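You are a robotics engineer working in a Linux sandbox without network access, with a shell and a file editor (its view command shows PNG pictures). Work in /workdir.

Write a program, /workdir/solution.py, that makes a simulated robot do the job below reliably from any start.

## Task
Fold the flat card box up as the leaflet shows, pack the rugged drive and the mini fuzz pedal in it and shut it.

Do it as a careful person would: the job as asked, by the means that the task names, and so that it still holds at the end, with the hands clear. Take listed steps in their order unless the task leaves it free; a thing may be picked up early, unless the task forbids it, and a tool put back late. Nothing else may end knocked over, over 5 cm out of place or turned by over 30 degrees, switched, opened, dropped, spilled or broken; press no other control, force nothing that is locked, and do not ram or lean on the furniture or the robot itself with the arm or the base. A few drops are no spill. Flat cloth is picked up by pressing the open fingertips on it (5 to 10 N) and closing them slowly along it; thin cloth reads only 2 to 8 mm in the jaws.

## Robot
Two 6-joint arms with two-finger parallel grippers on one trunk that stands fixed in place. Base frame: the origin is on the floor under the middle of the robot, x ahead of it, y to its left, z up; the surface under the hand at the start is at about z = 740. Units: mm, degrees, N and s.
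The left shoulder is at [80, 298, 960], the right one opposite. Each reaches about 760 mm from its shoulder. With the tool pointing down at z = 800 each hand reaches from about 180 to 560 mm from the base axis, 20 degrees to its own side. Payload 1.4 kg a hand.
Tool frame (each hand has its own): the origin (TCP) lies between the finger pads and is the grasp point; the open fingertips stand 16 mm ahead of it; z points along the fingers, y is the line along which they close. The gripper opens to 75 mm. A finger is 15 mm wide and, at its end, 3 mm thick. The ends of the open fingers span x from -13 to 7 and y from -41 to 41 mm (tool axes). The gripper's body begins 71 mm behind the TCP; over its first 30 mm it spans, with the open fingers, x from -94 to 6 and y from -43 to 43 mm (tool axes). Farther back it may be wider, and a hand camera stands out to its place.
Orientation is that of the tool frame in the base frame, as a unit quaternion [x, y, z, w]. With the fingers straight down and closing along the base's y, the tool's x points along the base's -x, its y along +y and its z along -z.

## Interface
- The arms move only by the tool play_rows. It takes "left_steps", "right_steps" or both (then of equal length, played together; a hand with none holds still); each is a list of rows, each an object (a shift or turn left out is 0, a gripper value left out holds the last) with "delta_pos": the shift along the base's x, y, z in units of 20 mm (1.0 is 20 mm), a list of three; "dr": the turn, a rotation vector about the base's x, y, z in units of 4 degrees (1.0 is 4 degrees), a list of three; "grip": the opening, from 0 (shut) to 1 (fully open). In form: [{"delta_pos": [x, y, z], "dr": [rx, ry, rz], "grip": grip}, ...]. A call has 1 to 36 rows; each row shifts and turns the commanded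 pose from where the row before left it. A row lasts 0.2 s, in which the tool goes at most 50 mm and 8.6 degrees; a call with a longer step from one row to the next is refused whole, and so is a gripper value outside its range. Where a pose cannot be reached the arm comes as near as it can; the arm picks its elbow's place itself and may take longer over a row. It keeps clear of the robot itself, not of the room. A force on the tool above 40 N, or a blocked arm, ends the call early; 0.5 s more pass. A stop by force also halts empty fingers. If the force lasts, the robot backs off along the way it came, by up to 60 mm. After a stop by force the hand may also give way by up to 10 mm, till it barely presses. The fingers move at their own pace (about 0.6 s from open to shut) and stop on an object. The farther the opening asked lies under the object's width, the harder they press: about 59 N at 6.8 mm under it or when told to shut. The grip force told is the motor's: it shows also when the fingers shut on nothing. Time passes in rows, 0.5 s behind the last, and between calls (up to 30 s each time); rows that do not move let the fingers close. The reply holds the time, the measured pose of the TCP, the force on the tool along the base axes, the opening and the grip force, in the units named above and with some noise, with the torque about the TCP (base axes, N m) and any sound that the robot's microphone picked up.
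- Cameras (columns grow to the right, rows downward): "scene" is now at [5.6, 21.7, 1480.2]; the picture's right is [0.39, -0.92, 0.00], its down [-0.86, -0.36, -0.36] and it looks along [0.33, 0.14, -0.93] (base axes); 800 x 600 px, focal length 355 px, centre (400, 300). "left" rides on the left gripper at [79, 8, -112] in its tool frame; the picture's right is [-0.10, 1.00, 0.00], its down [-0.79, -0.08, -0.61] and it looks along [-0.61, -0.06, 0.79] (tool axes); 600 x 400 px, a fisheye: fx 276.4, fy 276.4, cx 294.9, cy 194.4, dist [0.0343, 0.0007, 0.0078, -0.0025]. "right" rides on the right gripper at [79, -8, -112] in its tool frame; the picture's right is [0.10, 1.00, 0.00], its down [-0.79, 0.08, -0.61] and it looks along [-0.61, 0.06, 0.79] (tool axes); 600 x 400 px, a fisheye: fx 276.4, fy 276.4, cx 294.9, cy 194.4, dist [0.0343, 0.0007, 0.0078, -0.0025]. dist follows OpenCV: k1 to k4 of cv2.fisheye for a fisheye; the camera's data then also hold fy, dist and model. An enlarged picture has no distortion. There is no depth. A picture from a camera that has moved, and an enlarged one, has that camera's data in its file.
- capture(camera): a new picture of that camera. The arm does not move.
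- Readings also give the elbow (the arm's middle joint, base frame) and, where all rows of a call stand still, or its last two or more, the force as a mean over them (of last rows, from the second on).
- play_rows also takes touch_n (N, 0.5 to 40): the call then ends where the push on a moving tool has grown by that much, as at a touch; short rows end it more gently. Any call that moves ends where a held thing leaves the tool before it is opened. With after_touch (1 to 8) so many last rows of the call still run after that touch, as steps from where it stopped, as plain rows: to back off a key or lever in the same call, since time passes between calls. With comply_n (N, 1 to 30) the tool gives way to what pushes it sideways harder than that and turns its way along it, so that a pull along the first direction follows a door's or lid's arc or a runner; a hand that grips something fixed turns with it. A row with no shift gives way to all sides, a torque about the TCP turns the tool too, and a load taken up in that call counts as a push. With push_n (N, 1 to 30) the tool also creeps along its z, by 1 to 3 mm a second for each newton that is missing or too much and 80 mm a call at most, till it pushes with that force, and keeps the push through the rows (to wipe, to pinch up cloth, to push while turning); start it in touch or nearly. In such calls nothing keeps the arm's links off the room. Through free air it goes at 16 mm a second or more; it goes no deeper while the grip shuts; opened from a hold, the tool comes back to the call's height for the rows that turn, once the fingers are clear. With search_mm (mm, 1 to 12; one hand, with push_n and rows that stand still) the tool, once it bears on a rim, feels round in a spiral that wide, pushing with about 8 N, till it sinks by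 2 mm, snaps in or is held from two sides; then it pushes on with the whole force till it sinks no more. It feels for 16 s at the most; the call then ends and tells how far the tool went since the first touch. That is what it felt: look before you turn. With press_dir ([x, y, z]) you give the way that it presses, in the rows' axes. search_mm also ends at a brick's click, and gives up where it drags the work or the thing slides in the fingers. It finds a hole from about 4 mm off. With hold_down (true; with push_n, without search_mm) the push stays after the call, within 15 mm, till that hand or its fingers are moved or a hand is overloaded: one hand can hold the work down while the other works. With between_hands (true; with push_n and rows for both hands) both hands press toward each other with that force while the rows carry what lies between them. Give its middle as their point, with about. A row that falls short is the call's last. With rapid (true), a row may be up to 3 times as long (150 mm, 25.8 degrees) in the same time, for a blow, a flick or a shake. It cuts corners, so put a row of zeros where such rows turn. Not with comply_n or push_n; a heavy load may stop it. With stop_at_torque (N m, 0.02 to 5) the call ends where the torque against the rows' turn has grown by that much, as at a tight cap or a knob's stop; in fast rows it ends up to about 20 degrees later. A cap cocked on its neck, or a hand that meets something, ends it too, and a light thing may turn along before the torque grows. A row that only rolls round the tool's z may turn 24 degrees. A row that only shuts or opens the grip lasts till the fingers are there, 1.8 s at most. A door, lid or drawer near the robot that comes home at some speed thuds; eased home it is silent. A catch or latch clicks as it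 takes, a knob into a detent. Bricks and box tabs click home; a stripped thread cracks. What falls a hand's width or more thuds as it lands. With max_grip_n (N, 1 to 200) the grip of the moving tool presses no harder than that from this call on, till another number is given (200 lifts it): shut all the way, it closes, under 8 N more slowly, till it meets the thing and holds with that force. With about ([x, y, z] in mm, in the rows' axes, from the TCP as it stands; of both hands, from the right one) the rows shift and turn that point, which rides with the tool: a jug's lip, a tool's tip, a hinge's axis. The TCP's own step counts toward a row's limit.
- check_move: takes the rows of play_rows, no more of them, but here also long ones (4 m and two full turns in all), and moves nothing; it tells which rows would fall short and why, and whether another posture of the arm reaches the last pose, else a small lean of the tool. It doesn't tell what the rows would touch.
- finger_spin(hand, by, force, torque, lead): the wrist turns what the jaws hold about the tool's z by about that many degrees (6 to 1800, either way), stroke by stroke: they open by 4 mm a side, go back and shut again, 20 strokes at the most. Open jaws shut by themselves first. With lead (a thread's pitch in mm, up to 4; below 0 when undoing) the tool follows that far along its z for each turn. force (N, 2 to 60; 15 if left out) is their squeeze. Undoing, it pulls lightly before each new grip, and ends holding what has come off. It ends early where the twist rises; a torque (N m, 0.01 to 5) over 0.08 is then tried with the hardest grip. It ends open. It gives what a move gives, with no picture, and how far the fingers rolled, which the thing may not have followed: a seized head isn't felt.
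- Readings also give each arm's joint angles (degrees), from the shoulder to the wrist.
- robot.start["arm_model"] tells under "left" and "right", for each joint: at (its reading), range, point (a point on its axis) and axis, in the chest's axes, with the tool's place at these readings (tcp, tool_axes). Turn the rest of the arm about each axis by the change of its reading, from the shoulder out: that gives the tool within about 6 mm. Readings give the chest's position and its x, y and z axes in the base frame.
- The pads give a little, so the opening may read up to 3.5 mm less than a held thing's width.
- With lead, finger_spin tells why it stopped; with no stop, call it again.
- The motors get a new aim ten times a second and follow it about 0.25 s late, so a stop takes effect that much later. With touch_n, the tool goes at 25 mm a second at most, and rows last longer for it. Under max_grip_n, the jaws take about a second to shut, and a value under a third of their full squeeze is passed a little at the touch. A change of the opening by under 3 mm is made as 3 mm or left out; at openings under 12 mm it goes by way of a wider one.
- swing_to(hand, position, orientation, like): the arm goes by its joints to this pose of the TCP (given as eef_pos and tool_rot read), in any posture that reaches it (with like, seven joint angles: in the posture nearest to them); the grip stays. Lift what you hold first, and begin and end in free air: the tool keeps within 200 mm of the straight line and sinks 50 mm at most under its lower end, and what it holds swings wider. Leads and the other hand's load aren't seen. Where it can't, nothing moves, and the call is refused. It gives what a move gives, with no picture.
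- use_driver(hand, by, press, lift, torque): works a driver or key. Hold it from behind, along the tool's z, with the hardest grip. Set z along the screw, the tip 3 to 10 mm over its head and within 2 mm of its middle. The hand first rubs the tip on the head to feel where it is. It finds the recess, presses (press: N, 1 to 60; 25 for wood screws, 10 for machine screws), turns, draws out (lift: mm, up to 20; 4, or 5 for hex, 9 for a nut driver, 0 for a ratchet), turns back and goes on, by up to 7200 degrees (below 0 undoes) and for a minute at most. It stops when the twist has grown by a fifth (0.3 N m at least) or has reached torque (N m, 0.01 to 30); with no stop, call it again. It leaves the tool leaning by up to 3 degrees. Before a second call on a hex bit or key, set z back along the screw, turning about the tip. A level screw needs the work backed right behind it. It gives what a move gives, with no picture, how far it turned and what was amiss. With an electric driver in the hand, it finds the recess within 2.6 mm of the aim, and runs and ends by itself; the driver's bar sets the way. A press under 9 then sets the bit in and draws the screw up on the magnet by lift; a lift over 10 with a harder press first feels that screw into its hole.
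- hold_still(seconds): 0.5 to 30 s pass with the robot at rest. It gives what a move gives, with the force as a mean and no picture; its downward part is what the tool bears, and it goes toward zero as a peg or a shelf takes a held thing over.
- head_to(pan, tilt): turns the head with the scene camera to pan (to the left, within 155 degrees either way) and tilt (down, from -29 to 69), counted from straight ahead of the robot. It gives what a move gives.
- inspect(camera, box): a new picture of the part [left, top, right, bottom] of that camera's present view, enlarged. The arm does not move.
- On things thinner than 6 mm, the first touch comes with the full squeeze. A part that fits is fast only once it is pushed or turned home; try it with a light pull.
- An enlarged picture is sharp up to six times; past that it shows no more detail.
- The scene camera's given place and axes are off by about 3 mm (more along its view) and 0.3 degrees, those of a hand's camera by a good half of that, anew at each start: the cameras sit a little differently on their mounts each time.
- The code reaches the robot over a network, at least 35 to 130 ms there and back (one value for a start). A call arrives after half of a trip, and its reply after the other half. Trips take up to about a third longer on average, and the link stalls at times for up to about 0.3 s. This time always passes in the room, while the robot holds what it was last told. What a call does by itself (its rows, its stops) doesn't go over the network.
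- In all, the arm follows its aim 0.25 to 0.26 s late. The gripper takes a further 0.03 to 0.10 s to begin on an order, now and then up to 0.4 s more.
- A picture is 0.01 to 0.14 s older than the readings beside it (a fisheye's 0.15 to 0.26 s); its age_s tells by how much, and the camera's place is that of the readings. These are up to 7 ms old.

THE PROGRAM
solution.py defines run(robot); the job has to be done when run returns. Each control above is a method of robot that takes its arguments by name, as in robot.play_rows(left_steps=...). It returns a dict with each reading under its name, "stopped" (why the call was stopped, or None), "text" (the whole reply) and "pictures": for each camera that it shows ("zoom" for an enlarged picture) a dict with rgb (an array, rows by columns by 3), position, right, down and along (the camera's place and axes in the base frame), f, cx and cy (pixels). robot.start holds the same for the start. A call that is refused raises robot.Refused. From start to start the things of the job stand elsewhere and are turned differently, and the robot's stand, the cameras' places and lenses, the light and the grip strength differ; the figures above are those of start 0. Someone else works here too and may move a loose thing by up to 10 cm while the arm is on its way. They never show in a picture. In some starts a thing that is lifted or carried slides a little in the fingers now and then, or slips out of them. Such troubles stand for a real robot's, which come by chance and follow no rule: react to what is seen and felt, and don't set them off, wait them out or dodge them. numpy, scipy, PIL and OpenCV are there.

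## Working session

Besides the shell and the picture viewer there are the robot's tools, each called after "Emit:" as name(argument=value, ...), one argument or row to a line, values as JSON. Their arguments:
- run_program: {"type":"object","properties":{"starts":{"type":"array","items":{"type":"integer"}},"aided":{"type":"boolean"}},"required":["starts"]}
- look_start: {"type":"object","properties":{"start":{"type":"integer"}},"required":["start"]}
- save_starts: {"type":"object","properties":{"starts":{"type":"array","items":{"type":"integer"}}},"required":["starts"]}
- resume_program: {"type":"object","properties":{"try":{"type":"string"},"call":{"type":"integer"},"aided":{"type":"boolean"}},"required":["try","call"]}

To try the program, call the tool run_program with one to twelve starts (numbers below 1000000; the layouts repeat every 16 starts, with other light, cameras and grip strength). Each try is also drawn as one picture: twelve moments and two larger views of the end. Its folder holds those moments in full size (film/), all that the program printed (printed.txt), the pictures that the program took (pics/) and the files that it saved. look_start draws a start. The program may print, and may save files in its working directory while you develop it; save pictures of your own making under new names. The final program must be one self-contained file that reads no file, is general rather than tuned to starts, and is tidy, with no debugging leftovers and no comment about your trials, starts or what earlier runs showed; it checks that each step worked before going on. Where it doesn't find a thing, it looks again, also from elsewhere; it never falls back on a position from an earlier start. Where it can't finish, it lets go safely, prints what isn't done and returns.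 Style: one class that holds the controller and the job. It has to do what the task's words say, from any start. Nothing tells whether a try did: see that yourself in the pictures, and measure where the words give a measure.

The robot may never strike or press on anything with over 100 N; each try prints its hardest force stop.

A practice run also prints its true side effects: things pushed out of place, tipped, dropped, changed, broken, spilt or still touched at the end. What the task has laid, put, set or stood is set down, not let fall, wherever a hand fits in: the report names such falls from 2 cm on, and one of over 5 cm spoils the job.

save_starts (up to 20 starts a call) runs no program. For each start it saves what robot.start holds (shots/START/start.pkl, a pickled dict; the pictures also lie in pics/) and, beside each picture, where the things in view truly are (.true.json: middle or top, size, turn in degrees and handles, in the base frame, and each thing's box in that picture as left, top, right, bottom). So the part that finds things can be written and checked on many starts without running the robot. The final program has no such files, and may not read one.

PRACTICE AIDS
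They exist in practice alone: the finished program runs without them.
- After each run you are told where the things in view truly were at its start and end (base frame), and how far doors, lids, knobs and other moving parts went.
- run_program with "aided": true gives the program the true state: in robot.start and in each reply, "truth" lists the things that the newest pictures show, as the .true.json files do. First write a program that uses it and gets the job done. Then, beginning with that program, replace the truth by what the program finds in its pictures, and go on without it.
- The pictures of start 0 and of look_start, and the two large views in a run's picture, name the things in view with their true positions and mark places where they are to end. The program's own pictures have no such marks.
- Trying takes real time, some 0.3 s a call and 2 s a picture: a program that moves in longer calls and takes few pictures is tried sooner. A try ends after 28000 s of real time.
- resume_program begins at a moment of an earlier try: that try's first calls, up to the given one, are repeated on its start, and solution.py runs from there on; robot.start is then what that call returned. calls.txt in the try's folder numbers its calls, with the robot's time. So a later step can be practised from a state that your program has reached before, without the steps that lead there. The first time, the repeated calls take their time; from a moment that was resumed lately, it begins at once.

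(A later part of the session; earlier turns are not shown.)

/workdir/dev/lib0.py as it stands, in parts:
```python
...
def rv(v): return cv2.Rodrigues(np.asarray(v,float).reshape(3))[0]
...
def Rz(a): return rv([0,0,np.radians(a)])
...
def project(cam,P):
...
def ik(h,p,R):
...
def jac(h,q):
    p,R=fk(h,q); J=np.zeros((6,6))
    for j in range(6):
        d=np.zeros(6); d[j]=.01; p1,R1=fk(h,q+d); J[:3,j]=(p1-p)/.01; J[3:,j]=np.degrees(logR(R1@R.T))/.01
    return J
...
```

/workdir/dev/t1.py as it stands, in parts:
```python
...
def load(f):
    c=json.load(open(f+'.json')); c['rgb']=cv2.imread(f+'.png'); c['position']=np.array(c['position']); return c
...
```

Emit:
run_program(
  starts=[11,13,9],
  aided=true,
)

```text
start 11: the program ran to its end; ended at 104 s after 92 calls; force stops 0; side effects: none; picture: runs/004_start11/film.png
truly, at the start (base frame, mm): flat card box middle [370.0, 47.0, 741.0], turned -76.0 degrees; rugged drive middle [413.0, -160.0, 749.0], turned -11.0 degrees; flat card box inside top [371.0, 47.0, 743.0], turned -76.0 degrees; mini fuzz pedal middle [298.0, -165.0, 756.0], turned 147.0 degrees; flat card box front wall middle [284.0, 26.0, 741.0], turned to -0.0 degrees (shut 90.0, open 0.0); flat card box wall top middle [260.0, 20.0, 741.0], turned to -0.0 degrees (shut 90.0, open 0.0); flat card box inner wall middle [236.0, 14.0, 741.0], turned to 0.0 degrees (shut 90.0, open 0.0); flat card box left front ear middle [255.0, 135.0, 741.0], turned to -0.0 degrees (shut 90.0, open 0.0); flat card box left side middle [343.0, 157.0, 741.0], turned to 0.0 degrees (shut 90.0, open 0.0); flat card box right front ear middle [309.0, -84.0, 741.0], turned to -0.0 degrees (shut 90.0, open 0.0); flat card box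 right side middle [397.0, -63.0, 741.0], turned to 0.0 degrees (shut 90.0, open 0.0); duster middle [386.0, -344.0, 756.0], its own corners [[372.0, -228.0, 742.0], [313.0, -317.0, 741.0], [302.0, -437.0, 741.0], [453.0, -351.0, 741.0]], 29% lying open; flat card box back wall middle [455.0, 68.0, 741.0], turned to -0.0 degrees (shut 90.0, open 0.0); dust brush middle [500.0, -255.0, 776.0], turned -90.0 degrees; swab tube middle [500.0, -315.0, 780.0], turned -90.0 degrees; flat card box left back ear middle [428.0, 177.0, 741.0], turned to 0.0 degrees (shut 90.0, open 0.0)
truly, at the end (base frame, mm): flat card box middle [370.0, 47.0, 741.0], turned -76.0 degrees; rugged drive middle [413.0, -160.0, 749.0], turned -11.0 degrees; flat card box inside top [371.0, 47.0, 743.0], turned -76.0 degrees; mini fuzz pedal middle [298.0, -165.0, 756.0], turned 147.0 degrees; cleaner bottle cap middle [241.0, -420.0, 748.0], turned 90.0 degrees; folded teal t-shirt middle [365.0, 457.0, 771.0], turned -89.0 degrees; duster middle [386.0, -344.0, 756.0], its own corners [[372.0, -228.0, 742.0], [313.0, -317.0, 741.0], [302.0, -437.0, 741.0], [453.0, -351.0, 741.0]], 29% lying open; folded teal t-shirt middle [373.0, 462.0, 750.0], turned -91.0 degrees; head cleaner bottle middle [495.0, -435.0, 780.0], turned -90.0 degrees; swab tube middle [500.0, -315.0, 780.0], turned -90.0 degrees; dust brush middle [500.0, -255.0, 776.0], turned -90.0 degrees; flat card box left side middle [343.0, 157.0, 741.0], turned to 0.0 degrees (shut 90.0, open 0.0); flat card box left front ear middle [255.0, 135.0, 741.0], turned to -0.0 degrees (shut 90.0, open 0.0); caddy middle [364.0, -600.0, 766.0], turned -90.0 degrees; flat card box left back ear middle [428.0, 177.0, 741.0], turned to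 0.0 degrees (shut 90.0, open 0.0); splicing tape roll middle [550.0, -370.0, 746.0], turned -90.0 degrees
truly, parts that move: flat card box front wall turns from 90 (shut) to 0 (open) degrees: -0 at the start, -0 to -0 on the way, -0 at the end; flat card box wall top turns from 90 (shut) to 0 (open) degrees: -0 at the start, -0 to -0 on the way, -0 at the end; flat card box inner wall turns from 90 (shut) to 0 (open) degrees: 0 at the start, 0 to 0 on the way, 0 at the end; flat card box left front ear turns from 90 (shut) to 0 (open) degrees: -0 at the start, -0 to -0 on the way, -0 at the end; flat card box left side turns from 90 (shut) to 0 (open) degrees: 0 at the start, 0 to 0 on the way, 0 at the end; flat card box right front ear turns from 90 (shut) to 0 (open) degrees: -0 at the start, -0 to -0 on the way, -0 at the end; flat card box right side turns from 90 (shut) to 0 (open) degrees: 0 at the start, 0 to 0 on the way, 0 at the end; flat card box back wall turns from 90 (shut) to 0 (open) degrees: -0 at the start, -0 to -0 on the way, -0 at the end
 0.4 -1.3 -0.5 -0.2 -0.9 -0.6] tau [0.56, 0.42, 2.37, 1.98, -0.24, -0.34]
62 71.0 right p [386.6  85.4 811.5] err [ -4.1  -1.5 -17.2] [-2.4  1.6 -0.7] F [6.8, 8.4, -2.0] w 0.0 q [44.9, 42.3, 0.0, 89.5, 21.6, 87.4, 52.5]
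   dq [ 0.6  2.5 -1.3  1.6  1.2  0.8] tau [-0.04, -0.53, -2.98, -2.15, 0.26, 0.43]
65 75.3 right p [447.7  32.3 829.5] err [ 1.9 -0.9  0.8] [ 0.7  1.4 -0.8] F [3.5, 3.3, 0.5] w 0.0 q [50.0, 44.1, 0.0, 85.2, 21.6, 112.7, -27.5]
   dq [-0.6  0.3 -1.7  2.1 -1.2  0.9] tau [0.1, -0.76, -1.58, -0.94, -0.2, -0.04]
68 78.3 right p [355.2  25.  814.7] err [  2.7  -6.9 -10.2] [-2.1  0.8 -1.8] F [5.9, 7.0, -3.8] w 0.0 q [57.3, 29.0, 0.0, 116.7, 5.1, 101.5, -67.2]
   dq [-0.4  2.  -1.3  1.8  1.1  1. ] tau [0.02, 0.36, -2.22, -1.4, -0.24, -0.2]
71 80.6 right p [406.2  78.5 855.2] err [ 1.2  4.4 12.9] [ 0.7 -2.4  1. ] F [-8.7, -10.9, -0.5] w 0.0 q [54.4, 54.6, 0.0, 54.7, 60.5, 97.6, -64.8]
   dq [ 0.6 -1.9  1.1 -1.1  1.4 -0.7] tau [-0.41, 1.61, 3.63, 3.17, 0.1, 0.48]
74 85.5 right p [371.2  43.7 795.4] err [ -4.6  -3.8 -16.6] [-2.3  1.1  0.9] F [10.1, 7.4, -3.4] w 0.0 q [37.2, 52.6, 0.0, 75.4, 42.4, 64.7, 21.8]
   dq [ 0.4  2.5 -1.1  1.3  1.1 -0.9] tau [-1.12, -0.54, -3.26, -2.75, 0.63, 0.04]
77 88.5 right p [417.8  36.5 810.2] err [ -2.   -2.5 -13.4] [-1.7  2.5  0.7] F [6.5, 7.8, -1.2] w 0.0 q [49.1, 39.0, 0.0, 97.2, 13.1, 116.4, 36.4]
   dq [-0.4  2.1 -1.5  1.9 -1.3 -0.8] tau [0.71, -0.75, -3.03, -1.91, -0.48, 0.19]
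80 92.0 right p [451.2  15.5 872.4] err [ 1.3  1.8 10.5] [ 0.1 -1.8 -0.7] F [-10.3, -6.7, -1.3] w 0.0 q [35.8, 42.3, 0.0, 72.3, 42.3, 74.7, -23.4]
   dq [ 0.4 -1.6  0.7 -0.8  1.3  0.8] tau [0.49, 1.6, 3.77, 2.86, -0.05, 0.33]
83 94.0 right p [373.3  88.8 820.1] err [-0.2  5.3  7.5] [1.3 0.1 1.2] F [-7.6, -11.3, 0.8] w 0.0 q [52.6, 52.4, 0.0, 64.7, 46.8, 95.8, 4.7]
   dq [ 0.  -0.8 -0.2 -0.2 -1.1 -0.7] tau [-0.54, 1.37, 3.73, 3.14, 0.08, -0.11]
86 96.3 right p [347.   13.5 833.1] err [  1.7   5.3 -11.6] [-1.6 -0.2 -0.8] F [6.3, 7.5, -2.6] w 0.0 q [44.1, 38.6, 0.0, 86.2, 44.4, 76.2, -19.6]
   dq [ 0.9  2.6 -1.7 -0.3  1.6  1.2] tau [0.08, -0.25, -2.69, -2.42, 0.08, -0.08]
89 98.4 right p [337.4 112.4 842.3] err [-1.6  0.6 -1.1] [-0.7  1.2  1. ] F [2.6, 3.2, 0.3] w 0.0 q [56.9, 38.4, 0.0, 87.1, 25.9, 88.1, -17.5]
   dq [-0.2  0.8 -1.5  1.9 -1.  -0.7] tau [-0.05, -0.46, -1.25, -0.8, -0.07, -0.14]
92 103.5 right p [ 272.4 -379.1  975. ] err [ 2.4  0.9 -5. ] [-1.   0.7 -1.1] F [-0.4, 1.6, -4.1] w 0.0 q [-16.6, -0.3, 0.0, 106.2, 74.6, 91.1, -15.4]

start 13: the program ran to its end; ended at 105 s after 92 calls; force stops 0; side effects: none; picture: runs/004_start13/film.png
truly, at the start (base frame, mm): flat card box middle [332.0, 72.0, 741.0], turned -71.0 degrees; rugged drive middle [481.0, -154.0, 749.0], turned -56.0 degrees; flat card box inside top [333.0, 72.0, 743.0], turned -71.0 degrees; mini fuzz pedal middle [343.0, -172.0, 756.0], turned 107.0 degrees; flat card box left side middle [296.0, 179.0, 741.0], turned to 0.0 degrees (shut 90.0, open 0.0); flat card box back wall middle [415.0, 100.0, 741.0], turned to -0.0 degrees (shut 90.0, open 0.0); flat card box front wall middle [248.0, 43.0, 741.0], turned to -0.0 degrees (shut 90.0, open 0.0);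 flat card box left back ear middle [379.0, 207.0, 741.0], turned to 0.0 degrees (shut 90.0, open 0.0); flat card box left front ear middle [210.0, 150.0, 741.0], turned to -0.0 degrees (shut 90.0, open 0.0); flat card box wall top middle [225.0, 35.0, 741.0], turned to -0.0 degrees (shut 90.0, open 0.0); flat card box inner wall middle [202.0, 27.0, 741.0], turned to -0.0 degrees (shut 90.0, open 0.0); flat card box right side middle [368.0, -36.0, 741.0], turned to 0.0 degrees (shut 90.0, open 0.0); flat card box lid middle [494.0, 126.0, 741.0], turned to -0.0 degrees (shut 90.0, open 0.0); flat card box right back ear middle [451.0, -7.0, 741.0], turned to 0.0 degrees (shut 90.0, open 0.0); flat card box right front ear middle [283.0, -64.0, 741.0], turned to 0.0 degrees (shut 90.0, open 0.0); flat card box left lid wing middle [464.0, 225.0, 741.0], turned to 0.0 degrees (shut 90.0, open 0.0)
truly, at the end (base frame, mm): flat card box middle [332.0, 72.0, 741.0], turned -71.0 degrees; rugged drive middle [481.0, -154.0, 749.0], turned -56.0 degrees; flat card box inside top [333.0, 72.0, 743.0], turned -71.0 degrees; mini fuzz pedal middle [343.0, -172.0, 756.0], turned 107.0 degrees; cleaner bottle cap middle [241.0, -420.0, 748.0], turned 90.0 degrees; folded teal t-shirt middle [365.0, 457.0, 771.0], turned -89.0 degrees; duster middle [386.0, -344.0, 756.0], its own corners [[372.0, -228.0, 742.0], [313.0, -317.0, 741.0], [302.0, -437.0, 741.0], [453.0, -351.0, 741.0]], 29% lying open; folded teal t-shirt middle [373.0, 462.0, 750.0], turned -91.0 degrees; swab tube middle [500.0, -315.0, 780.0], turned -90.0 degrees; head cleaner bottle middle [495.0, -435.0, 780.0], turned -90.0 degrees; flat card box left side middle [296.0, 179.0, 741.0], turned to 0.0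 degrees (shut 90.0, open 0.0); flat card box left back ear middle [379.0, 207.0, 741.0], turned to 0.0 degrees (shut 90.0, open 0.0); dust brush middle [500.0, -255.0, 776.0], turned -90.0 degrees; flat card box left front ear middle [210.0, 150.0, 741.0], turned to -0.0 degrees (shut 90.0, open 0.0); flat card box left lid wing middle [464.0, 225.0, 741.0], turned to 0.0 degrees (shut 90.0, open 0.0); caddy middle [364.0, -600.0, 766.0], turned -90.0 degrees
truly, parts that move: flat card box left side turns from 90 (shut) to 0 (open) degrees: 0 at the start, 0 to 0 on the way, 0 at the end; flat card box back wall turns from 90 (shut) to 0 (open) degrees: -0 at the start, -0 to -0 on the way, -0 at the end; flat card box front wall turns from 90 (shut) to 0 (open) degrees: -0 at the start, -0 to -0 on the way, -0 at the end; flat card box left back ear turns from 90 (shut) to 0 (open) degrees: 0 at the start, 0 to 0 on the way, 0 at the end; flat card box left front ear turns from 90 (shut) to 0 (open) degrees: -0 at the start, -0 to -0 on the way, -0 at the end; flat card box wall top turns from 90 (shut) to 0 (open) degrees: -0 at the start, -0 to -0 on the way, -0 at the end; flat card box inner wall turns from 90 (shut) to 0 (open) degrees: -0 at the start, -0 to -0 on the way, -0 at the end; flat card box right side turns from 90 (shut) to 0 (open) degrees: 0 at the start, 0 to 0 on the way, 0 at the end
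q [ 0.4  2.1 -0.7  1.1  0.9  1.1] tau [-0.33, -1.16, -3.68, -2.82, 0.12, 0.2]
62 68.6 right p [302.2  29.  817. ] err [ -3.   -1.5 -11. ] [-1.   2.  -0.8] F [5.6, 9.7, -2.5] w 0.0 q [58.0, 41.2, 0.0, 86.2, 46.4, 99.0, -6.7]
   dq [-0.3  2.2 -1.2  1.  -1.1  0.7] tau [0.44, -0.57, -3.23, -2.68, -0.27, 0.06]
65 71.9 right p [400.6 102.6 856.5] err [-8.  -7.9 -2. ] [-1.6  0.9 -0.7] F [-5.0, -4.9, -0.3] w 0.0 q [53.2, 40.9, 0.0, 81.2, 30.4, 87.4, -63.1]
   dq [ 0.4 -0.8  1.2  1.5  0.7  0.9] tau [0.2, 1.07, 2.4, 1.78, 0.02, 0.38]
68 77.3 right p [375.9  81.7 831.1] err [ 1.1  9.7 15.5] [ 2.1 -1.5  1.5] F [-5.5, -4.1, 1.9] w 0.0 q [50.8, 42.4, 0.0, 81.2, 36.8, 104.0, 58.3]
   dq [ 0.4 -1.7 -0.2 -0.9 -0.5 -1.1] tau [0.94, -0.18, 1.45, 1.33, -0.34, -0.28]
71 79.3 right p [348.  110.5 815.2] err [ -4.7  -1.4 -13.5] [-2.4  1.3 -0.7] F [6.0, 8.9, -2.9] w 0.0 q [50.0, 41.1, 0.0, 90.9, 21.2, 87.3, 52.6]
   dq [ 0.6  2.  -1.1  1.7  1.1  1. ] tau [-0.03, 0.02, -2.61, -1.98, 0.21, 0.42]
74 83.5 right p [409.   57.1 831.1] err [ 1.2 -1.1  2.4] [ 0.4  1.3 -0.6] F [2.9, 3.0, 1.1] w 0.0 q [55.3, 41.7, 0.0, 89.3, 19.9, 112.8, -27.4]
   dq [-0.5 -0.  -1.2  1.9 -1.2  0.8] tau [-0.01, -0.95, -1.57, -0.85, -0.11, -0.05]
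77 86.6 right p [316.3  50.2 815.2] err [ 1.8 -6.7 -9.7] [-2.1  0.9 -1.3] F [4.3, 8.3, -4.0] w 0.0 q [63.3, 27.9, 0.0, 118.2, 4.4, 101.1, -67.3]
   dq [-0.4  1.6 -0.9  1.5  0.7  0.8] tau [0.53, 0.4, -2.27, -1.43, -0.48, -0.2]
80 88.8 right p [369.4 103.9 854.8] err [ 2.4  4.8 12.5] [ 1.3 -1.9  1. ] F [-7.8, -12.8, -1.6] w 0.0 q [59.3, 52.9, 0.0, 57.8, 58.8, 97.0, -65.0]
   dq [ 0.3 -1.9  1.  -1.3  0.8 -0.9] tau [-0.76, 2.22, 4.27, 3.42, 0.14, 0.55]
83 93.6 right p [333.2  68.  797.6] err [ -4.6  -4.5 -14.4] [-2.4  0.9  1.2] F [8.7, 8.6, -2.4] w 0.0 q [42.6, 51.4, 0.0, 77.2, 42.0, 64.6, 21.4]
   dq [ 0.4  2.3 -1.3  1.8  1.  -1.1] tau [-0.77, -0.84, -3.35, -2.6, 0.39, 0.09]
86 96.7 right p [379.8  59.5 811. ] err [ -2.   -4.5 -12.6] [-2.   2.   0.9] F [5.5, 7.3, -2.9] w 0.0 q [54.5, 37.1, 0.0, 100.4, 11.6, 116.6, 36.2]
   dq [-0.4  1.8 -1.   1.5 -1.2 -1.1] tau [0.46, 0.18, -2.21, -1.54, -0.4, 0.1]
89 100.1 right p [411.5  40.7 871.1] err [-0.4  2.   9.2] [ 0.7 -1.5 -0.8] F [-10.4, -7.6, -1.1] w 0.0 q [40.8, 39.1, 0.0, 78.1, 39.6, 74.3, -23.3]
   dq [ 0.4 -1.9  1.5 -1.5  0.9  1. ] tau [0.76, 1.53, 3.98, 2.95, -0.19, 0.34]
92 104.9 right p [ 273.6 -376.7  971.6] err [ 3.6  3.3 -8.4] [ 0.7  0.5 -1.4] F [0.1, 1.3, -4.9] w 0.0 q [-17.1, 0.0, 0.0, 106.6, 74.0, 89.4, -15.7]

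start 9: the program ran to its end; ended at 92 s after 92 calls; force stops 0; side effects: none; picture: runs/004_start9/film.png
truly, at the start (base frame, mm): flat card box middle [394.0, 47.0, 741.0], turned -71.0 degrees; rugged drive middle [507.0, -165.0, 749.0], turned 179.0 degrees; flat card box inside top [396.0, 48.0, 743.0], turned -71.0 degrees; mini fuzz pedal middle [299.0, -156.0, 756.0], turned -137.0 degrees; dust brush middle [500.0, -255.0, 776.0], turned -90.0 degrees; duster middle [386.0, -344.0, 756.0], its own corners [[372.0, -228.0, 742.0], [313.0, -317.0, 741.0], [302.0, -437.0, 741.0], [453.0, -351.0, 741.0]], 29% lying open; swab tube middle [500.0, -315.0, 780.0], turned -90.0 degrees; flat card box left front ear middle [272.0, 124.0, 741.0], turned to -0.0 degrees (shut 90.0, open 0.0); flat card box left side middle [357.0, 154.0, 741.0], turned to 0.0 degrees (shut 90.0, open 0.0); flat card box right front ear middle [346.0, -89.0, 741.0], turned to -0.0 degrees (shut 90.0, open 0.0); flat card box front wall middle [311.0, 18.0, 741.0], turned to -0.0 degrees (shut 90.0, open 0.0); flat card box wall top middle [287.0, 10.0, 741.0], turned to -0.0 degrees (shut 90.0, open 0.0); flat card box inner wall middle [264.0, 2.0, 741.0], turned to -0.0 degrees (shut 90.0, open 0.0); flat card box right side middle [431.0, -59.0, 741.0], turned to 0.0 degrees (shut 90.0, open 0.0); flat card box left back ear middle [440.0, 183.0, 741.0], turned to 0.0 degrees (shut 90.0, open 0.0); flat card box back wall middle [478.0, 77.0, 741.0], turned to -0.0 degrees (shut 90.0, open 0.0)
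truly, at the end (base frame, mm): flat card box middle [394.0, 47.0, 741.0], turned -71.0 degrees; rugged drive middle [507.0, -165.0, 749.0], turned 179.0 degrees; flat card box inside top [396.0, 48.0, 743.0], turned -71.0 degrees; mini fuzz pedal middle [299.0, -156.0, 756.0], turned -137.0 degrees; folded teal t-shirt middle [365.0, 457.0, 771.0], turned -89.0 degrees; folded teal t-shirt middle [373.0, 462.0, 750.0], turned -91.0 degrees; cleaner bottle cap middle [241.0, -420.0, 748.0], turned 90.0 degrees; duster middle [386.0, -344.0, 756.0], its own corners [[372.0, -228.0, 742.0], [313.0, -317.0, 741.0], [302.0, -437.0, 741.0], [453.0, -351.0, 741.0]], 29% lying open; swab tube middle [500.0, -315.0, 780.0], turned -90.0 degrees; head cleaner bottle middle [495.0, -435.0, 780.0], turned -90.0 degrees; dust brush middle [500.0, -255.0, 776.0], turned -90.0 degrees; flat card box left side middle [357.0, 154.0, 741.0], turned to 0.0 degrees (shut 90.0, open 0.0); flat card box left front ear middle [272.0, 124.0, 741.0], turned to -0.0 degrees (shut 90.0, open 0.0); flat card box left back ear middle [440.0, 183.0, 741.0], turned to 0.0 degrees (shut 90.0, open 0.0); splicing tape roll middle [550.0, -370.0, 746.0], turned -90.0 degrees; caddy middle [364.0, -600.0, 766.0], turned -90.0 degrees
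truly, parts that move: flat card box left front ear turns from 90 (shut) to 0 (open) degrees: -0 at the start, -0 to -0 on the way, -0 at the end; flat card box left side turns from 90 (shut) to 0 (open) degrees: 0 at the start, 0 to 0 on the way, 0 at the end; flat card box right front ear turns from 90 (shut) to 0 (open) degrees: -0 at the start, -0 to -0 on the way, -0 at the end; flat card box front wall turns from 90 (shut) to 0 (open) degrees: -0 at the start, -0 to -0 on the way, -0 at the end; flat card box wall top turns from 90 (shut) to 0 (open) degrees: -0 at the start, -0 to -0 on the way, -0 at the end; flat card box inner wall turns from 90 (shut) to 0 (open) degrees: -0 at the start, -0 to -0 on the way, -0 at the end; flat card box right side turns from 90 (shut) to 0 (open) degrees: 0 at the start, 0 to 0 on the way, 0 at the end; flat card box left back ear turns from 90 (shut) to 0 (open) degrees: 0 at the start, 0 to 0 on the way, 0 at the end
72, -0.11, 0.82, 0.82, -0.31, -0.21]
62 64.7 right p [410.7  86.2 814.1] err [ -4.   -0.7 -14.6] [-2.3  1.3 -0.9] F [8.6, 10.2, -2.1] w 0.0 q [43.2, 45.2, 0.0, 83.6, 24.4, 87.7, 52.8]
   dq [ 0.7  2.2 -1.5  1.9  1.4  1. ] tau [0.09, -0.76, -3.62, -2.68, 0.2, 0.53]
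65 68.8 right p [471.7  33.4 833.7] err [1.9 0.2 5. ] [ 1.1  1.1 -0.7] F [3.2, 3.6, 2.5] w 0.0 q [48.0, 47.3, 0.0, 78.6, 24.2, 112.5, -27.8]
   dq [-0.5 -0.2 -1.4  1.7 -1.2  1. ] tau [0.41, -1.79, -2.17, -1.13, -0.19, -0.05]
68 71.5 right p [379.4  25.  815.7] err [ 2.9 -6.9 -9.2] [-1.9  0.8 -1.8] F [6.1, 7.1, -3.0] w 0.0 q [54.7, 31.5, 0.0, 112.2, 6.6, 101.4, -67.5]
   dq [-0.4  1.8 -1.3  1.6  1.2  1. ] tau [0.12, 0.06, -2.45, -1.52, -0.27, -0.17]
71 73.6 right p [437.2  84.3 865.1] err [ 8.2 10.2 22.8] [ 2.4 -3.4  1.4] F [0.6, 1.8, 3.1] w 0.0 q [52.0, 60.8, 0.0, 41.0, 65.7, 97.2, -65.5]
   dq [ 0.4 -2.1 -0.4 -1.7  1.  -1.2] tau [0.54, -1.83, -1.34, -0.58, 0.18, -0.2]
74 75.5 right p [417.   60.2 825.8] err [17.2 12.7 13.8] [-17.5 -26.6  71.9] F [3.6, 3.6, -1.9] w 0.0 q [47.9, 75.9, 0.0, 17.8, 82.7, 87.9, -41.7]
   dq [ 12.8  22.  -51.7  38.5  24.2 -64.8] tau [0.05, 0.38, -0.44, -1.13, 0.12, -0.22]
77 77.8 right p [458.4  61.9 854.1] err [14.6 22.9 30.5] [-55.6  12.2  51.2] F [-3.7, -8.5, 1.3] w 0.0 q [53.7, 75.9, 0.0, 19.7, 72.6, 124.3, -22.0]
   dq [  6.2  35.7 -73.2  59.    6.7 -58.9] tau [-1.92, 0.23, 1.15, 1.79, 0.41, -0.04]
80 81.1 right p [477.8  25.9 855.5] err [ 3.9 12.2 -6.4] [-30.3 -28.2  64.9] F [-1.2, -0.4, -4.8] w 0.0 q [44.6, 46.5, 0.0, 71.6, 44.3, 96.1, -89.0]
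   dq [ 10.8  -2.4   8.9  -2.7  22.6 -64.9] tau [0.08, 2.43, 1.71, 0.47, -0.19, 0.22]
83 82.8 right p [416.3 102.1 841.9] err [18.8 18.6 29.3] [-33.   -5.4  71.5] F [-4.0, -6.5, 1.2] w 0.0 q [58.4, 76.3, 0.0, 18.8, 78.8, 109.6, -63.0]
   dq [  8.   18.6 -37.6  27.9  12.7 -68.4] tau [-0.61, 0.21, 0.99, 1.58, 0.01, 0.23]
86 84.9 right p [381.7  12.6 861.5] err [12.4  4.4 16.8] [-16.3 -24.7  72.4] F [-5.5, -4.8, -3.8] w 0.0 q [51.1, 34.5, 0.0, 88.2, 47.8, 93.5, -87.6]
   dq [ 10.   -5.1   6.4   0.7  18.9 -66.9] tau [0.07, 2.19, 3.19, 1.7, -0.17, 0.43]
89 86.8 right p [374.3 117.  868.6] err [11.3  5.2 25.2] [-36.7 -32.4  62.2] F [-4.6, -9.0, 1.0] w 0.0 q [63.1, 40.1, 0.0, 85.3, 30.0, 107.3, -86.7]
   dq [  8.3  -0.4   1.7   4.   18.2 -69.8] tau [-0.75, 0.62, 2.83, 2.12, 0.33, 0.22]
92 91.8 right p [ 293.9 -363.8 1003.4] err [23.9 16.2 23.4] [-8.  13.2 74.8] F [6.5, 2.2, 3.7] w 0.0 q [3.6, -0.9, 0.0, 104.0, 83.1, 103.1, -71.0]
```

```bash
cd /workdir; ls runs; for d in runs/004*; do echo $d; grep -E "dq|STOP" $d/printed.txt | sed -n '1,8p;15,20p'; done
```

```text
002_start0
003_start11
004_start11
004_start13
004_start9
runs/004_start11
   dq [-0.4 -1.3 -0.6  1.7  1.1  1.1] tau [-0.37, -1.3, -1.16, -0.34, 0.18, 0.07]
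   dq [-0.3 -1.8  1.7 -1.4  1.1  1.1] tau [0.41, 1.06, 3.4, 2.19, -0.06, 0.24]
   dq [-0.5 -1.4  1.1 -1.1 -0.8 -0.8] tau [0.13, 1.37, 3.39, 2.19, 0.04, -0.51]
   dq [ 0.6 -1.9  1.8 -1.4  1.2  1.5] tau [1.34, 1.48, 3.7, 2.51, -0.06, -0.42]
   dq [-0.4  1.4 -0.7  1.4 -1.2  0.6] tau [-0.72, -0.09, -2.64, -1.81, 0.26, 0.36]
   dq [-0.4 -1.6  1.3 -1.1 -0.9  0.9] tau [-0.57, 1.0, 2.94, 2.02, 0.16, -0.23]
   dq [0.4 0.1 1.1 1.8 0.9 0.9] tau [0.41, 1.59, 2.28, 1.34, 0.0, -0.01]
   dq [-0.2  1.3 -1.4  2.3  0.9  0.5] tau [-0.87, -0.13, -2.02, -1.21, 0.5, 0.26]
   dq [-0.4 -1.6  2.  -0.   1.3  0.8] tau [-0.21, 0.79, 2.98, 2.57, 0.16, 0.07]
   dq [-0.4  2.1 -1.1  0.8 -1.3  0.6] tau [0.53, -1.18, -3.76, -2.86, -0.31, 0.04]
   dq [ 0.3 -1.3  1.6  0.8  1.1  0.9] tau [0.49, 1.15, 3.04, 2.29, 0.01, 0.45]
   dq [ 0.4 -1.3 -0.5 -0.2 -0.9 -0.6] tau [0.56, 0.42, 2.37, 1.98, -0.24, -0.34]
   dq [ 0.6  2.5 -1.3  1.6  1.2  0.8] tau [-0.04, -0.53, -2.98, -2.15, 0.26, 0.43]
   dq [-0.6  0.3 -1.7  2.1 -1.2  0.9] tau [0.1, -0.76, -1.58, -0.94, -0.2, -0.04]
runs/004_start13
   dq [-0.2 -1.3 -0.8  1.8  1.2  0.8] tau [-0.57, -1.03, -0.75, -0.15, 0.28, 0.03]
   dq [-0.2 -1.6  1.2 -1.  -1.  -0.6] tau [-0.74, 1.61, 3.76, 2.95, 0.06, -0.18]
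   dq [ 0.5  1.6 -1.   1.5  1.3  0.8] tau [-0.08, -0.27, -2.51, -1.78, 0.12, -0.03]
   dq [-0.3 -1.4  1.1 -0.8 -1.  -0.9] tau [0.01, 0.75, 2.97, 2.0, 0.04, -0.48]
   dq [-0.1 -1.4  1.  -0.7  1.   0.6] tau [1.06, 0.6, 2.72, 1.92, -0.16, -0.28]
   dq [-0.2  1.4 -0.8  1.6 -1.2 -0.2] tau [-0.7, -0.15, -2.38, -1.53, 0.28, 0.19]
   dq [-0.4 -1.3  0.7 -0.5 -1.4  0.8] tau [-0.29, 0.67, 2.83, 1.97, 0.02, -0.24]
   dq [0.5 0.6 0.8 1.7 1.2 1.1] tau [0.24, 1.32, 1.9, 1.0, 0.05, 0.02]
   dq [-0.2 -1.9  1.9 -1.6 -0.5 -0.9] tau [0.05, 2.35, 4.54, 3.71, -0.07, -0.39]
   dq [-0.3  2.2 -1.   1.6  0.8  0.7] tau [-1.28, -0.32, -3.43, -2.59, 0.64, 0.06]
   dq [ 0.3 -1.6  0.6 -1.1 -0.6 -1.1] tau [0.9, 2.61, 4.53, 4.21, -0.15, -0.63]
   dq [ 0.4  2.1 -0.7  1.1  0.9  1.1] tau [-0.33, -1.16, -3.68, -2.82, 0.12, 0.2]
   dq [-0.3  2.2 -1.2  1.  -1.1  0.7] tau [0.44, -0.57, -3.23, -2.68, -0.27, 0.06]
   dq [ 0.4 -0.8  1.2  1.5  0.7  0.9] tau [0.2, 1.07, 2.4, 1.78, 0.02, 0.38]
runs/004_start9
   dq [-0.5 -1.  -0.9  1.3  1.1  0.7] tau [-0.35, -1.71, -1.39, -0.46, 0.12, 0.06]
   dq [-0.6 -1.4  1.2 -0.9  0.8  0.7] tau [0.18, 1.33, 3.46, 2.23, 0.05, 0.23]
   dq [-0.5 -1.6  1.5 -1.3 -0.9 -0.9] tau [0.1, 1.05, 2.91, 2.02, 0.03, -0.44]
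   dq [-0.1 -1.9  1.9 -1.2  1.   0.7] tau [1.33, 1.45, 3.69, 2.73, -0.1, -0.38]
   dq [-0.1  1.6 -0.5  0.9 -0.9  0.7] tau [-0.33, -0.49, -3.11, -2.07, 0.09, 0.41]
   dq [-0.3 -1.7  1.4 -0.9 -0.8  0.8] tau [-0.3, 1.69, 3.58, 2.32, 0.12, -0.33]
   dq [ 0.3 -0.3  1.   1.3  0.9  0.7] tau [0.57, 1.35, 1.79, 1.04, -0.1, 0.02]
   dq [ 0.2  1.3 -0.6  1.4  0.9  0.6] tau [-0.59, 0.05, -2.03, -1.35, 0.52, 0.18]
   dq [-0.5 -1.   0.6  1.3  1.1  0.8] tau [0.08, 1.71, 4.05, 3.31, 0.09, 0.09]
   dq [-0.2  2.4 -1.5  0.8 -1.3  1. ] tau [0.38, -1.13, -3.6, -2.9, -0.25, 0.04]
   dq [ 0.6 -1.1  1.6  1.1  1.5  1.2] tau [0.02, 1.61, 3.56, 2.73, 0.1, 0.54]
   dq [ 0.4 -1.4 -0.5 -0.9 -1.  -1.2] tau [0.72, -0.11, 0.82, 0.82, -0.31, -0.21]
   dq [ 0.7  2.2 -1.5  1.9  1.4  1. ] tau [0.09, -0.76, -3.62, -2.68, 0.2, 0.53]
   dq [-0.5 -0.2 -1.4  1.7 -1.2  1. ] tau [0.41, -1.79, -2.17, -1.13, -0.19, -0.05]
```

```bash
cd /workdir; cat > dev/box0.py <<'EOF'
def sym(half): return half+[(-u,v) for u,v in half[::-1]]
def mir(poly): return [(-u,v) for u,v in poly[::-1]]
SIDE=[(91.4,-64),(135,-64),(135,64),(91.4,64)]
FEAR=[(95,-119.3),(123,-119.3),(133.4,-99.5),(133.4,-64),(95,-64)]
BEAR=[(95,64),(133.4,64),(133.4,94.5),(123,115),(95,115)]
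WING=[(87.1,116.5),(95,118.5),(104,124.5),(112,134),(118,145),(122.6,156),(122.6,214),(87.1,227.5)]
PANELS={ # parent, pivot, axis, outline
'floor':(None,None,None,sym([(91.4,-66.6),(91.4,66.6)])),
'rs':('floor',(91.4,0),(0,-1),SIDE),'ls':('floor',(-91.4,0),(0,1),mir(SIDE)),
'rf':('rs',(0,-63.1),(-1,0),FEAR),'lf':('ls',(0,-63.1),(-1,0),mir(FEAR)),
'rb':('rs',(0,63.1),(1,0),BEAR),'lb':('ls',(0,63.1),(1,0),mir(BEAR)),
'front':('floor',(0,-66.6),(-1,0),sym([(93.4,-110.5),(93.4,-66.6)])),
'top':('front',(0,-109.8),(-1,0),sym([(89.5,-116.4),(89.5,-110.5)])),
'inner':('top',(0,-116.4),(-1,0),sym([(33,-157.7),(35,-160.7),(66,-160.7),(68,-157.7),(86.4,-157.7),(89.3,-116.4)])),
'back':('floor',(0,66.6),(1,0),sym([(92,66.6),(92,110.5)])),
'lid':('back',(0,109.6),(1,0),sym([(88,110.5),(88,233.6)])),
'rw':('lid',(87.1,0),(0,-1),WING),'lw':('lid',(-87.1,0),(0,1),mir(WING)),
'flap':('lid',(0,232.6),(1,0),sym([(83,233.6),(72,268.6)]))}
EOF
cat > dev/t3.py <<'EOF'
exec(open('dev/t1.py').read().split("if __name__")[0]); exec(open('dev/box0.py').read())
import glob
fs=sorted(glob.glob('runs/004_start11/pics/*_left.png'))[1:4]+sorted(glob.glob('runs/004_start11/pics/*_right.png'))[1:2]
out=[]
for f in fs:
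    c=load(f[:-4]); im=c['rgb']
    for n,p in PANELS.items():
        P=np.array(p[3]); P=np.vstack([np.linspace(P[i-1],P[i],8) for i in range(len(P))]); P=np.c_[P,np.full(len(P),1.5)]@Rz(-76).T+[370,47,741.4]
        cv2.polylines(im,[np.int32(project(c,P)*8)],True,(0,0,255),1,cv2.LINE_AA,3)
    out.append(im)
cv2.imwrite('pics/m.png',np.vstack([np.hstack(out[:2]),np.hstack(out[2:])]))
EOF
python3 dev/t3.py
```

```text
(no output)
```

View /workdir/pics/m.png

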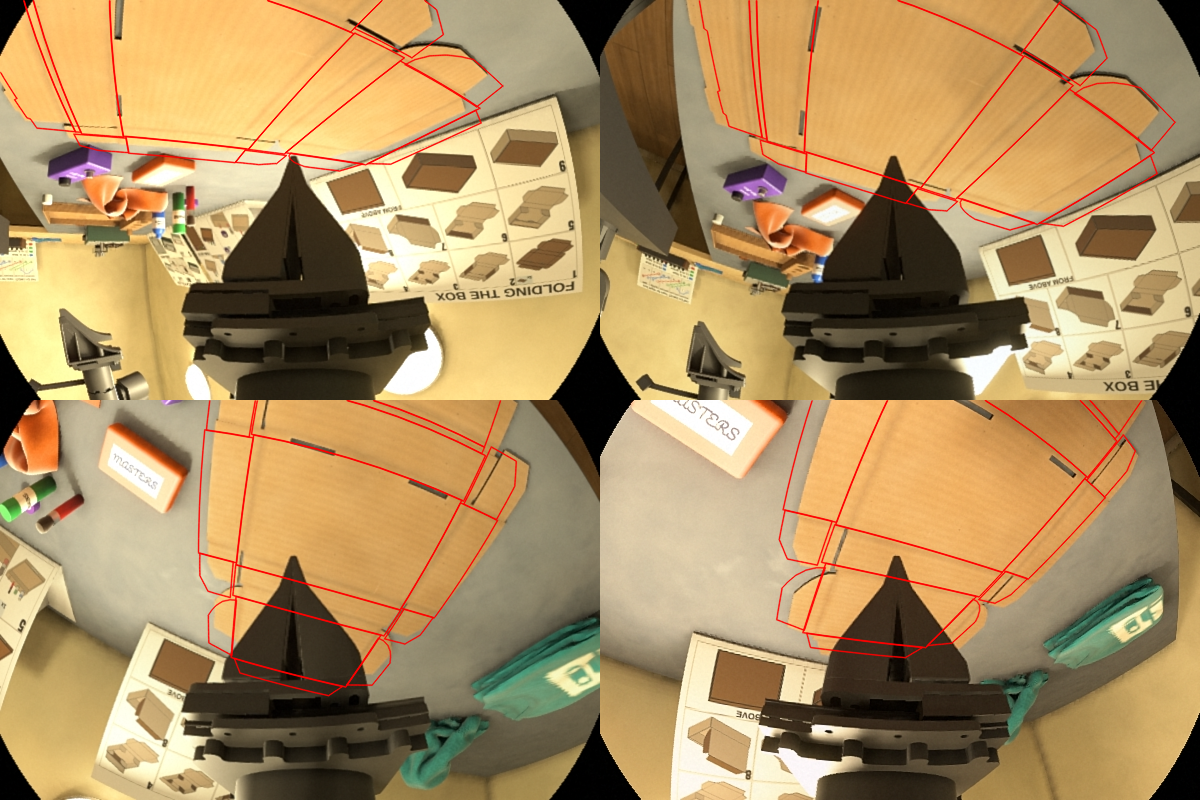

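```bash
cd /workdir; cat > dev/t4.py <<'EOF'
exec(open('dev/t1.py').read().split("if __name__")[0]); exec(open('dev/box0.py').read())
import glob
from scipy.optimize import least_squares
from scipy.ndimage import map_coordinates,gaussian_filter1d
polys=[np.array(p[3],np.float32) for p in PANELS.values()]
S=[];T=[]
for P in polys:
    for i in range(len(P)):
        a,b=P[i-1],P[i]; L=np.linalg.norm(b-a)
        if L<6: continue
        t=(b-a)/L; n=np.array([t[1],-t[0]])
        for s in np.arange(2.5,L-2,4):
            x=a+t*s
            if all(cv2.pointPolygonTest(Q,tuple(map(float,x+n*d)),False)<0 for Q in polys for d in(1,5,9)): S.append(x);T.append(n)
S=np.c_[S,np.zeros(len(S))]; N=np.c_[T,np.zeros(len(T))]
def card(im):
    f=im.astype(np.float32); return (f[...,2]-f[...,0]), f.sum(-1)/3
def fit(c,box,free=True):
    rb,lum=card(c['rgb']); ch=rb/(lum+15)
    Rb=Rz(box[2]); W=S@Rb.T+[box[0],box[1],741.4]; Nw=N@Rb.T
    W[:,2]+=np.where(((c['position']-W)*Nw).sum(1)>0,-1.4,1.4)
    x=np.zeros(6); o=c['position'] if free else np.array([box[0],box[1],741.4])
    def pr(x,P): return project(c,(P-o-x[:3])@rv(np.radians(x[3:]))+o)
    for rad in(30,22,15,10,6,4,4):
        uv=pr(x,W); tt=pr(x,W+np.cross([0,0,1],Nw))-uv; n=np.c_[tt[:,1],-tt[:,0]]; n/=np.linalg.norm(n,axis=1)[:,None]
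        n*=np.sign((n*(pr(x,W+Nw)-uv)).sum(1))[:,None]
        s=np.arange(-rad-3,rad+3.1,.5); Q=uv[:,None]+n[:,None]*s[None,:,None]-.5
        pf=map_coordinates(ch,[Q[...,1],Q[...,0]],order=1,cval=np.nan); pl=map_coordinates(lum,[Q[...,1],Q[...,0]],order=1,cval=0)
        g=-gaussian_filter1d(pf,1.5,axis=1,order=1); g=np.nan_to_num(g); g[:,:6]=0; g[:,-6:]=0
        g*= (np.roll(pl,-5,1)>60)
        k=g.argmax(1); I=np.arange(len(k)); ok=(g[I,k]>.03)&(k>6)&(k<len(s)-7)
        k=np.clip(k,1,len(s)-2); d=s[k]+.25*(g[I,k-1]-g[I,k+1])/(g[I,k-1]-2*g[I,k]+g[I,k+1]-1e-9)
        tg=uv+n*d[:,None]
        m=np.ones(6) if free else np.array([1,1,1,0,0,1])
        r=least_squares(lambda y:np.r_[((pr(y*m,W[ok])-tg[ok])*n[ok]).sum(1),y*.03],x,loss='cauchy',f_scale=rad/8); x=r.x*m
    return x,ok.sum(),np.median(abs(r.fun)),np.sqrt(np.diag(np.linalg.inv(r.jac.T@r.jac)))
if __name__=='__main__':
  out={}
  for run in sorted(glob.glob('runs/004*')):
    L=pickle.load(open(run+'/log.pkl','rb'))
    b=[t for l in L for t in l['truth'] or [] if t['name']=='flat card box'][0]; box=np.r_[b['centre'][:2],b['yaw']]
    z=sorted(glob.glob(run+'/pics/*_zoom.png'))
    x,*o=fit(load(z[0][:-4]),box,False); print(run,'scene',x,o[:2]); box[2]-=x[5]
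    caps=[l for l in L if l['name']=='capture' and l['pics']!=['scene']]
    fs=sorted(glob.glob(run+'/pics/*_left.png'))[1:]+sorted(glob.glob(run+'/pics/*_right.png'))[1:]
    for f,l,zf in zip(fs,caps,z[1:]):
        h=l['pics'][0]; c=load(f[:-4]); x,n,e,sd=fit(c,box); r=l['last']
        p=np.array(r[h+'_eef_pos']); R=Rot.from_quat(r[h+'_tool_rot']).as_matrix()
        E=rv(np.radians(x[3:])); pt=c['position']+x[:3]+E@(p-c['position'])
        out.setdefault((run,h),[]).append(dict(p=p,R=R,pt=pt,Rt=E@R,n=n,e=e,sd=sd,cmd=l['cmd'][h],r=r,zf=zf,f=f))
        if '11' in run: print(h,n,round(e,2),'dp',pt-p,'rot',x[3:],'tool',R.T@x[3:],'dq',ik(h,pt,E@R)-ik(h,p,R),'lag',np.sign(ik(h,p,R)-ik(h,*l['cmd'][h])).astype(int))
  pickle.dump(out,open('dev/cal4.pkl','wb'))
EOF
python3 dev/t4.py
```

```text
runs/004_start11 scene [-3.   1.1 -3.9 -0.   0.   0.1] [np.int64(313), np.float64(0.22108767352248515)]
left 195 0.13 dp [-2.4  1.2  8.7] rot [-0.5 -3.   2.7] tool [-3.1 -2.5 -1.1] dq [ 1.1 -3.1  3.3 -3.4  3.1  2.4] lag [-1 -1 -1  1  1  1]
left 228 0.14 dp [ 1.  -0.1  3.1] rot [ 0.4 -3.5  2.1] tool [-3.5 -2.2 -0.4] dq [ 0.9 -2.8  3.5 -4.3  2.8  2.4] lag [-1 -1  1 -1  1  1]
left 189 0.16 dp [ 0.8 -5.5  2.9] rot [ 0.  -4.1  1.6] tool [ 2.1 -3.7 -1. ] dq [ 1.7 -2.4  2.9 -3.7  3.1  2.7] lag [-1 -1  1 -1 -1 -1]
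left 169 0.17 dp [ 0.2 -2.9  0.6] rot [ 1.9 -3.6  1.6] tool [ 1.5 -4.1 -0.5] dq [ 1.4 -3.2  4.4 -4.7  3.3  2.7] lag [ 1 -1  1 -1  1  1]
left 162 0.1 dp [-2.4 -4.1  6.5] rot [-0.7 -3.3  2.4] tool [ 1.6 -3.5 -1.5] dq [ 1.8 -2.3  3.  -3.4  3.4  2.8] lag [-1  1 -1  1 -1  1]
left 187 0.14 dp [ 0.8 -6.4  1.5] rot [-0.4 -4.5  1.7] tool [ 1.4 -4.1 -2.1] dq [ 1.7 -2.5  3.1 -3.9  2.7  3.3] lag [-1 -1  1 -1 -1  1]
left 173 0.15 dp [-2.1 -5.3  3.4] rot [-0.  -3.9  1.9] tool [-0.2 -4.2 -1.3] dq [ 1.8 -2.7  3.7 -4.   3.3  2.9] lag [1 1 1 1 1 1]
left 178 0.17 dp [-2.  -1.6  3.2] rot [ 0.8 -3.1  2.3] tool [-0.5 -3.9 -0.3] dq [ 1.6 -3.2  3.4 -3.7  3.5  2.8] lag [-1  1 -1  1  1  1]
left 173 0.14 dp [-5.8 -5.2  7.4] rot [-2.4 -3.2  2.2] tool [-2.  -3.2 -2.5] dq [ 2.  -1.9  2.4 -3.1  3.4  3. ] lag [-1 -1  1 -1 -1  1]
left 149 0.15 dp [-4.1 -5.1  7.9] rot [-1.9 -3.2  2. ] tool [-3.2 -1.5 -2.3] dq [ 1.6 -1.5  1.6 -2.4  3.1  2.7] lag [-1 -1  1 -1  1  1]
left 221 0.14 dp [-2.2 -0.9  5.4] rot [-0.1 -2.9  2. ] tool [-2.7 -2.2  0.1] dq [ 1.4 -2.8  3.  -3.4  3.1  2. ] lag [ 1  1 -1  1  1 -1]
left 167 0.14 dp [-1.  -7.7  1.1] rot [ 0.1 -4.6  0.9] tool [ 2.1 -3.9 -1.5] dq [ 1.7 -3.9  6.5 -5.9  2.7  2.6] lag [ 1 -1  1 -1 -1 -1]
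left 260 0.15 dp [-1.2 -4.4  4.3] rot [-0.3 -4.1  1.6] tool [-3.6 -1.1 -2.3] dq [ 1.3 -2.3  3.2 -3.7  2.4  2.8] lag [-1  1 -1  1 -1  1]
left 229 0.16 dp [-2.4 -3.9  6.6] rot [-1.  -3.6  2. ] tool [-2.8 -2.7 -1.7] dq [ 1.9 -2.1  2.3 -2.8  3.4  2.8] lag [-1  1 -1  1 -1 -1]
right 186 0.15 dp [  3.4 -10.3  -1.4] rot [-0.9  1.4 -0.7] tool [0.2 1.5 1. ] dq [-1.3  0.9 -1.4  2.2 -0.2 -0.6] lag [-1 -1  1  1  1  1]
right 211 0.14 dp [  4.9 -10.9  -3.7] rot [-1.3  1.5 -0.7] tool [-0.5  2.   0.5] dq [-1.6  1.  -0.8  1.6 -0.4 -0.8] lag [-1  1 -1  1 -1  1]
right 166 0.13 dp [ 3.5 -9.1 -6.7] rot [-1.8  1.5  0. ] tool [-2.   1.1  0. ] dq [-1.   1.3 -1.6  2.6 -0.3 -1. ] lag [ 1 -1  1  1  1  1]
right 171 0.15 dp [ 2.  -8.3 -3.7] rot [-1.2  1.2  0.2] tool [ 1.3  0.9 -0.6] dq [-0.9  0.7 -0.7  1.4 -0.3 -1.1] lag [ 1 -1 -1 -1 -1 -1]
right 131 0.18 dp [ 2.3 -9.  -5.2] rot [-1.5  1.2  0. ] tool [ 1.6  1.  -0. ] dq [-0.9  0.8 -0.9  2.  -0.2 -1. ] lag [ 1  1 -1  1  1  1]
right 151 0.16 dp [  5.5 -12.2  -6.4] rot [-1.2  1.6 -0.1] tool [-1.2  1.5 -0.5] dq [-1.6  0.6 -0.2  1.1 -1.1 -1.3] lag [-1  1 -1  1 -1  1]
right 172 0.11 dp [  6.6 -12.6  -7. ] rot [-2.   1.2 -0.2] tool [-2.1  1.1 -0.4] dq [-1.8  0.8 -0.3  1.6 -0.7 -1.6] lag [-1  1 -1  1  1  1]
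right 194 0.14 dp [ 6.  -7.8 -4.3] rot [-1.6  1.  -0.1] tool [-1.7  0.9 -0.2] dq [-1.1  1.8 -2.5  2.5 -0.1 -1. ] lag [ 1 -1  1 -1  1 -1]
right 145 0.17 dp [ 2.1 -9.6 -2.9] rot [-1.3  1.5 -0. ] tool [0.8 1.6 0.8] dq [-1.   1.2 -1.6  2.9  0.  -1.1] lag [ 1  1 -1  1  1 -1]
right 184 0.14 dp [  2.8 -11.6  -7.3] rot [-1.5  1.4  0.2] tool [ 0.9  1.6 -1. ] dq [-1.3  0.6  0.2  0.7 -0.9 -1.4] lag [-1  1 -1  1 -1 -1]
right 210 0.13 dp [ 3.  -8.  -2.9] rot [-0.9  1.5 -0.2] tool [-0.7  1.5  0.7] dq [-1.   1.4 -2.1  2.7 -0.4 -0.8] lag [ 1 -1  1 -1  1  1]
right 180 0.17 dp [  6.  -11.1  -4.1] rot [-1.2  1.4  0. ] tool [-0.2  1.8 -0.1] dq [-1.4  0.9 -0.9  1.7 -0.7 -1.3] lag [ 1 -1 -1  1 -1 -1]
right 220 0.15 dp [ 3.6 -9.2 -3.7] rot [-1.5  1.4 -0.6] tool [-0.4  1.8  1. ] dq [-1.2  1.3 -1.4  2.3  0.1 -0.6] lag [ 1  1 -1 -1  1  1]
right 185 0.13 dp [  5.7 -11.5  -8. ] rot [-1.9  1.3  0. ] tool [-0.8  2.2  0.1] dq [-1.4  1.1 -0.7  2.  -0.7 -1.3] lag [-1  1 -1  1 -1 -1]
runs/004_start13 scene [ 0.1  1.3 -3.6  0.  -0.  -0.2] [np.int64(273), np.float64(0.2347846656034319)]
runs/004_start9 scene [-7.5 -5.2  0.1  0.   0.  -0.2] [np.int64(313), np.float64(0.3237092539524997)]
```

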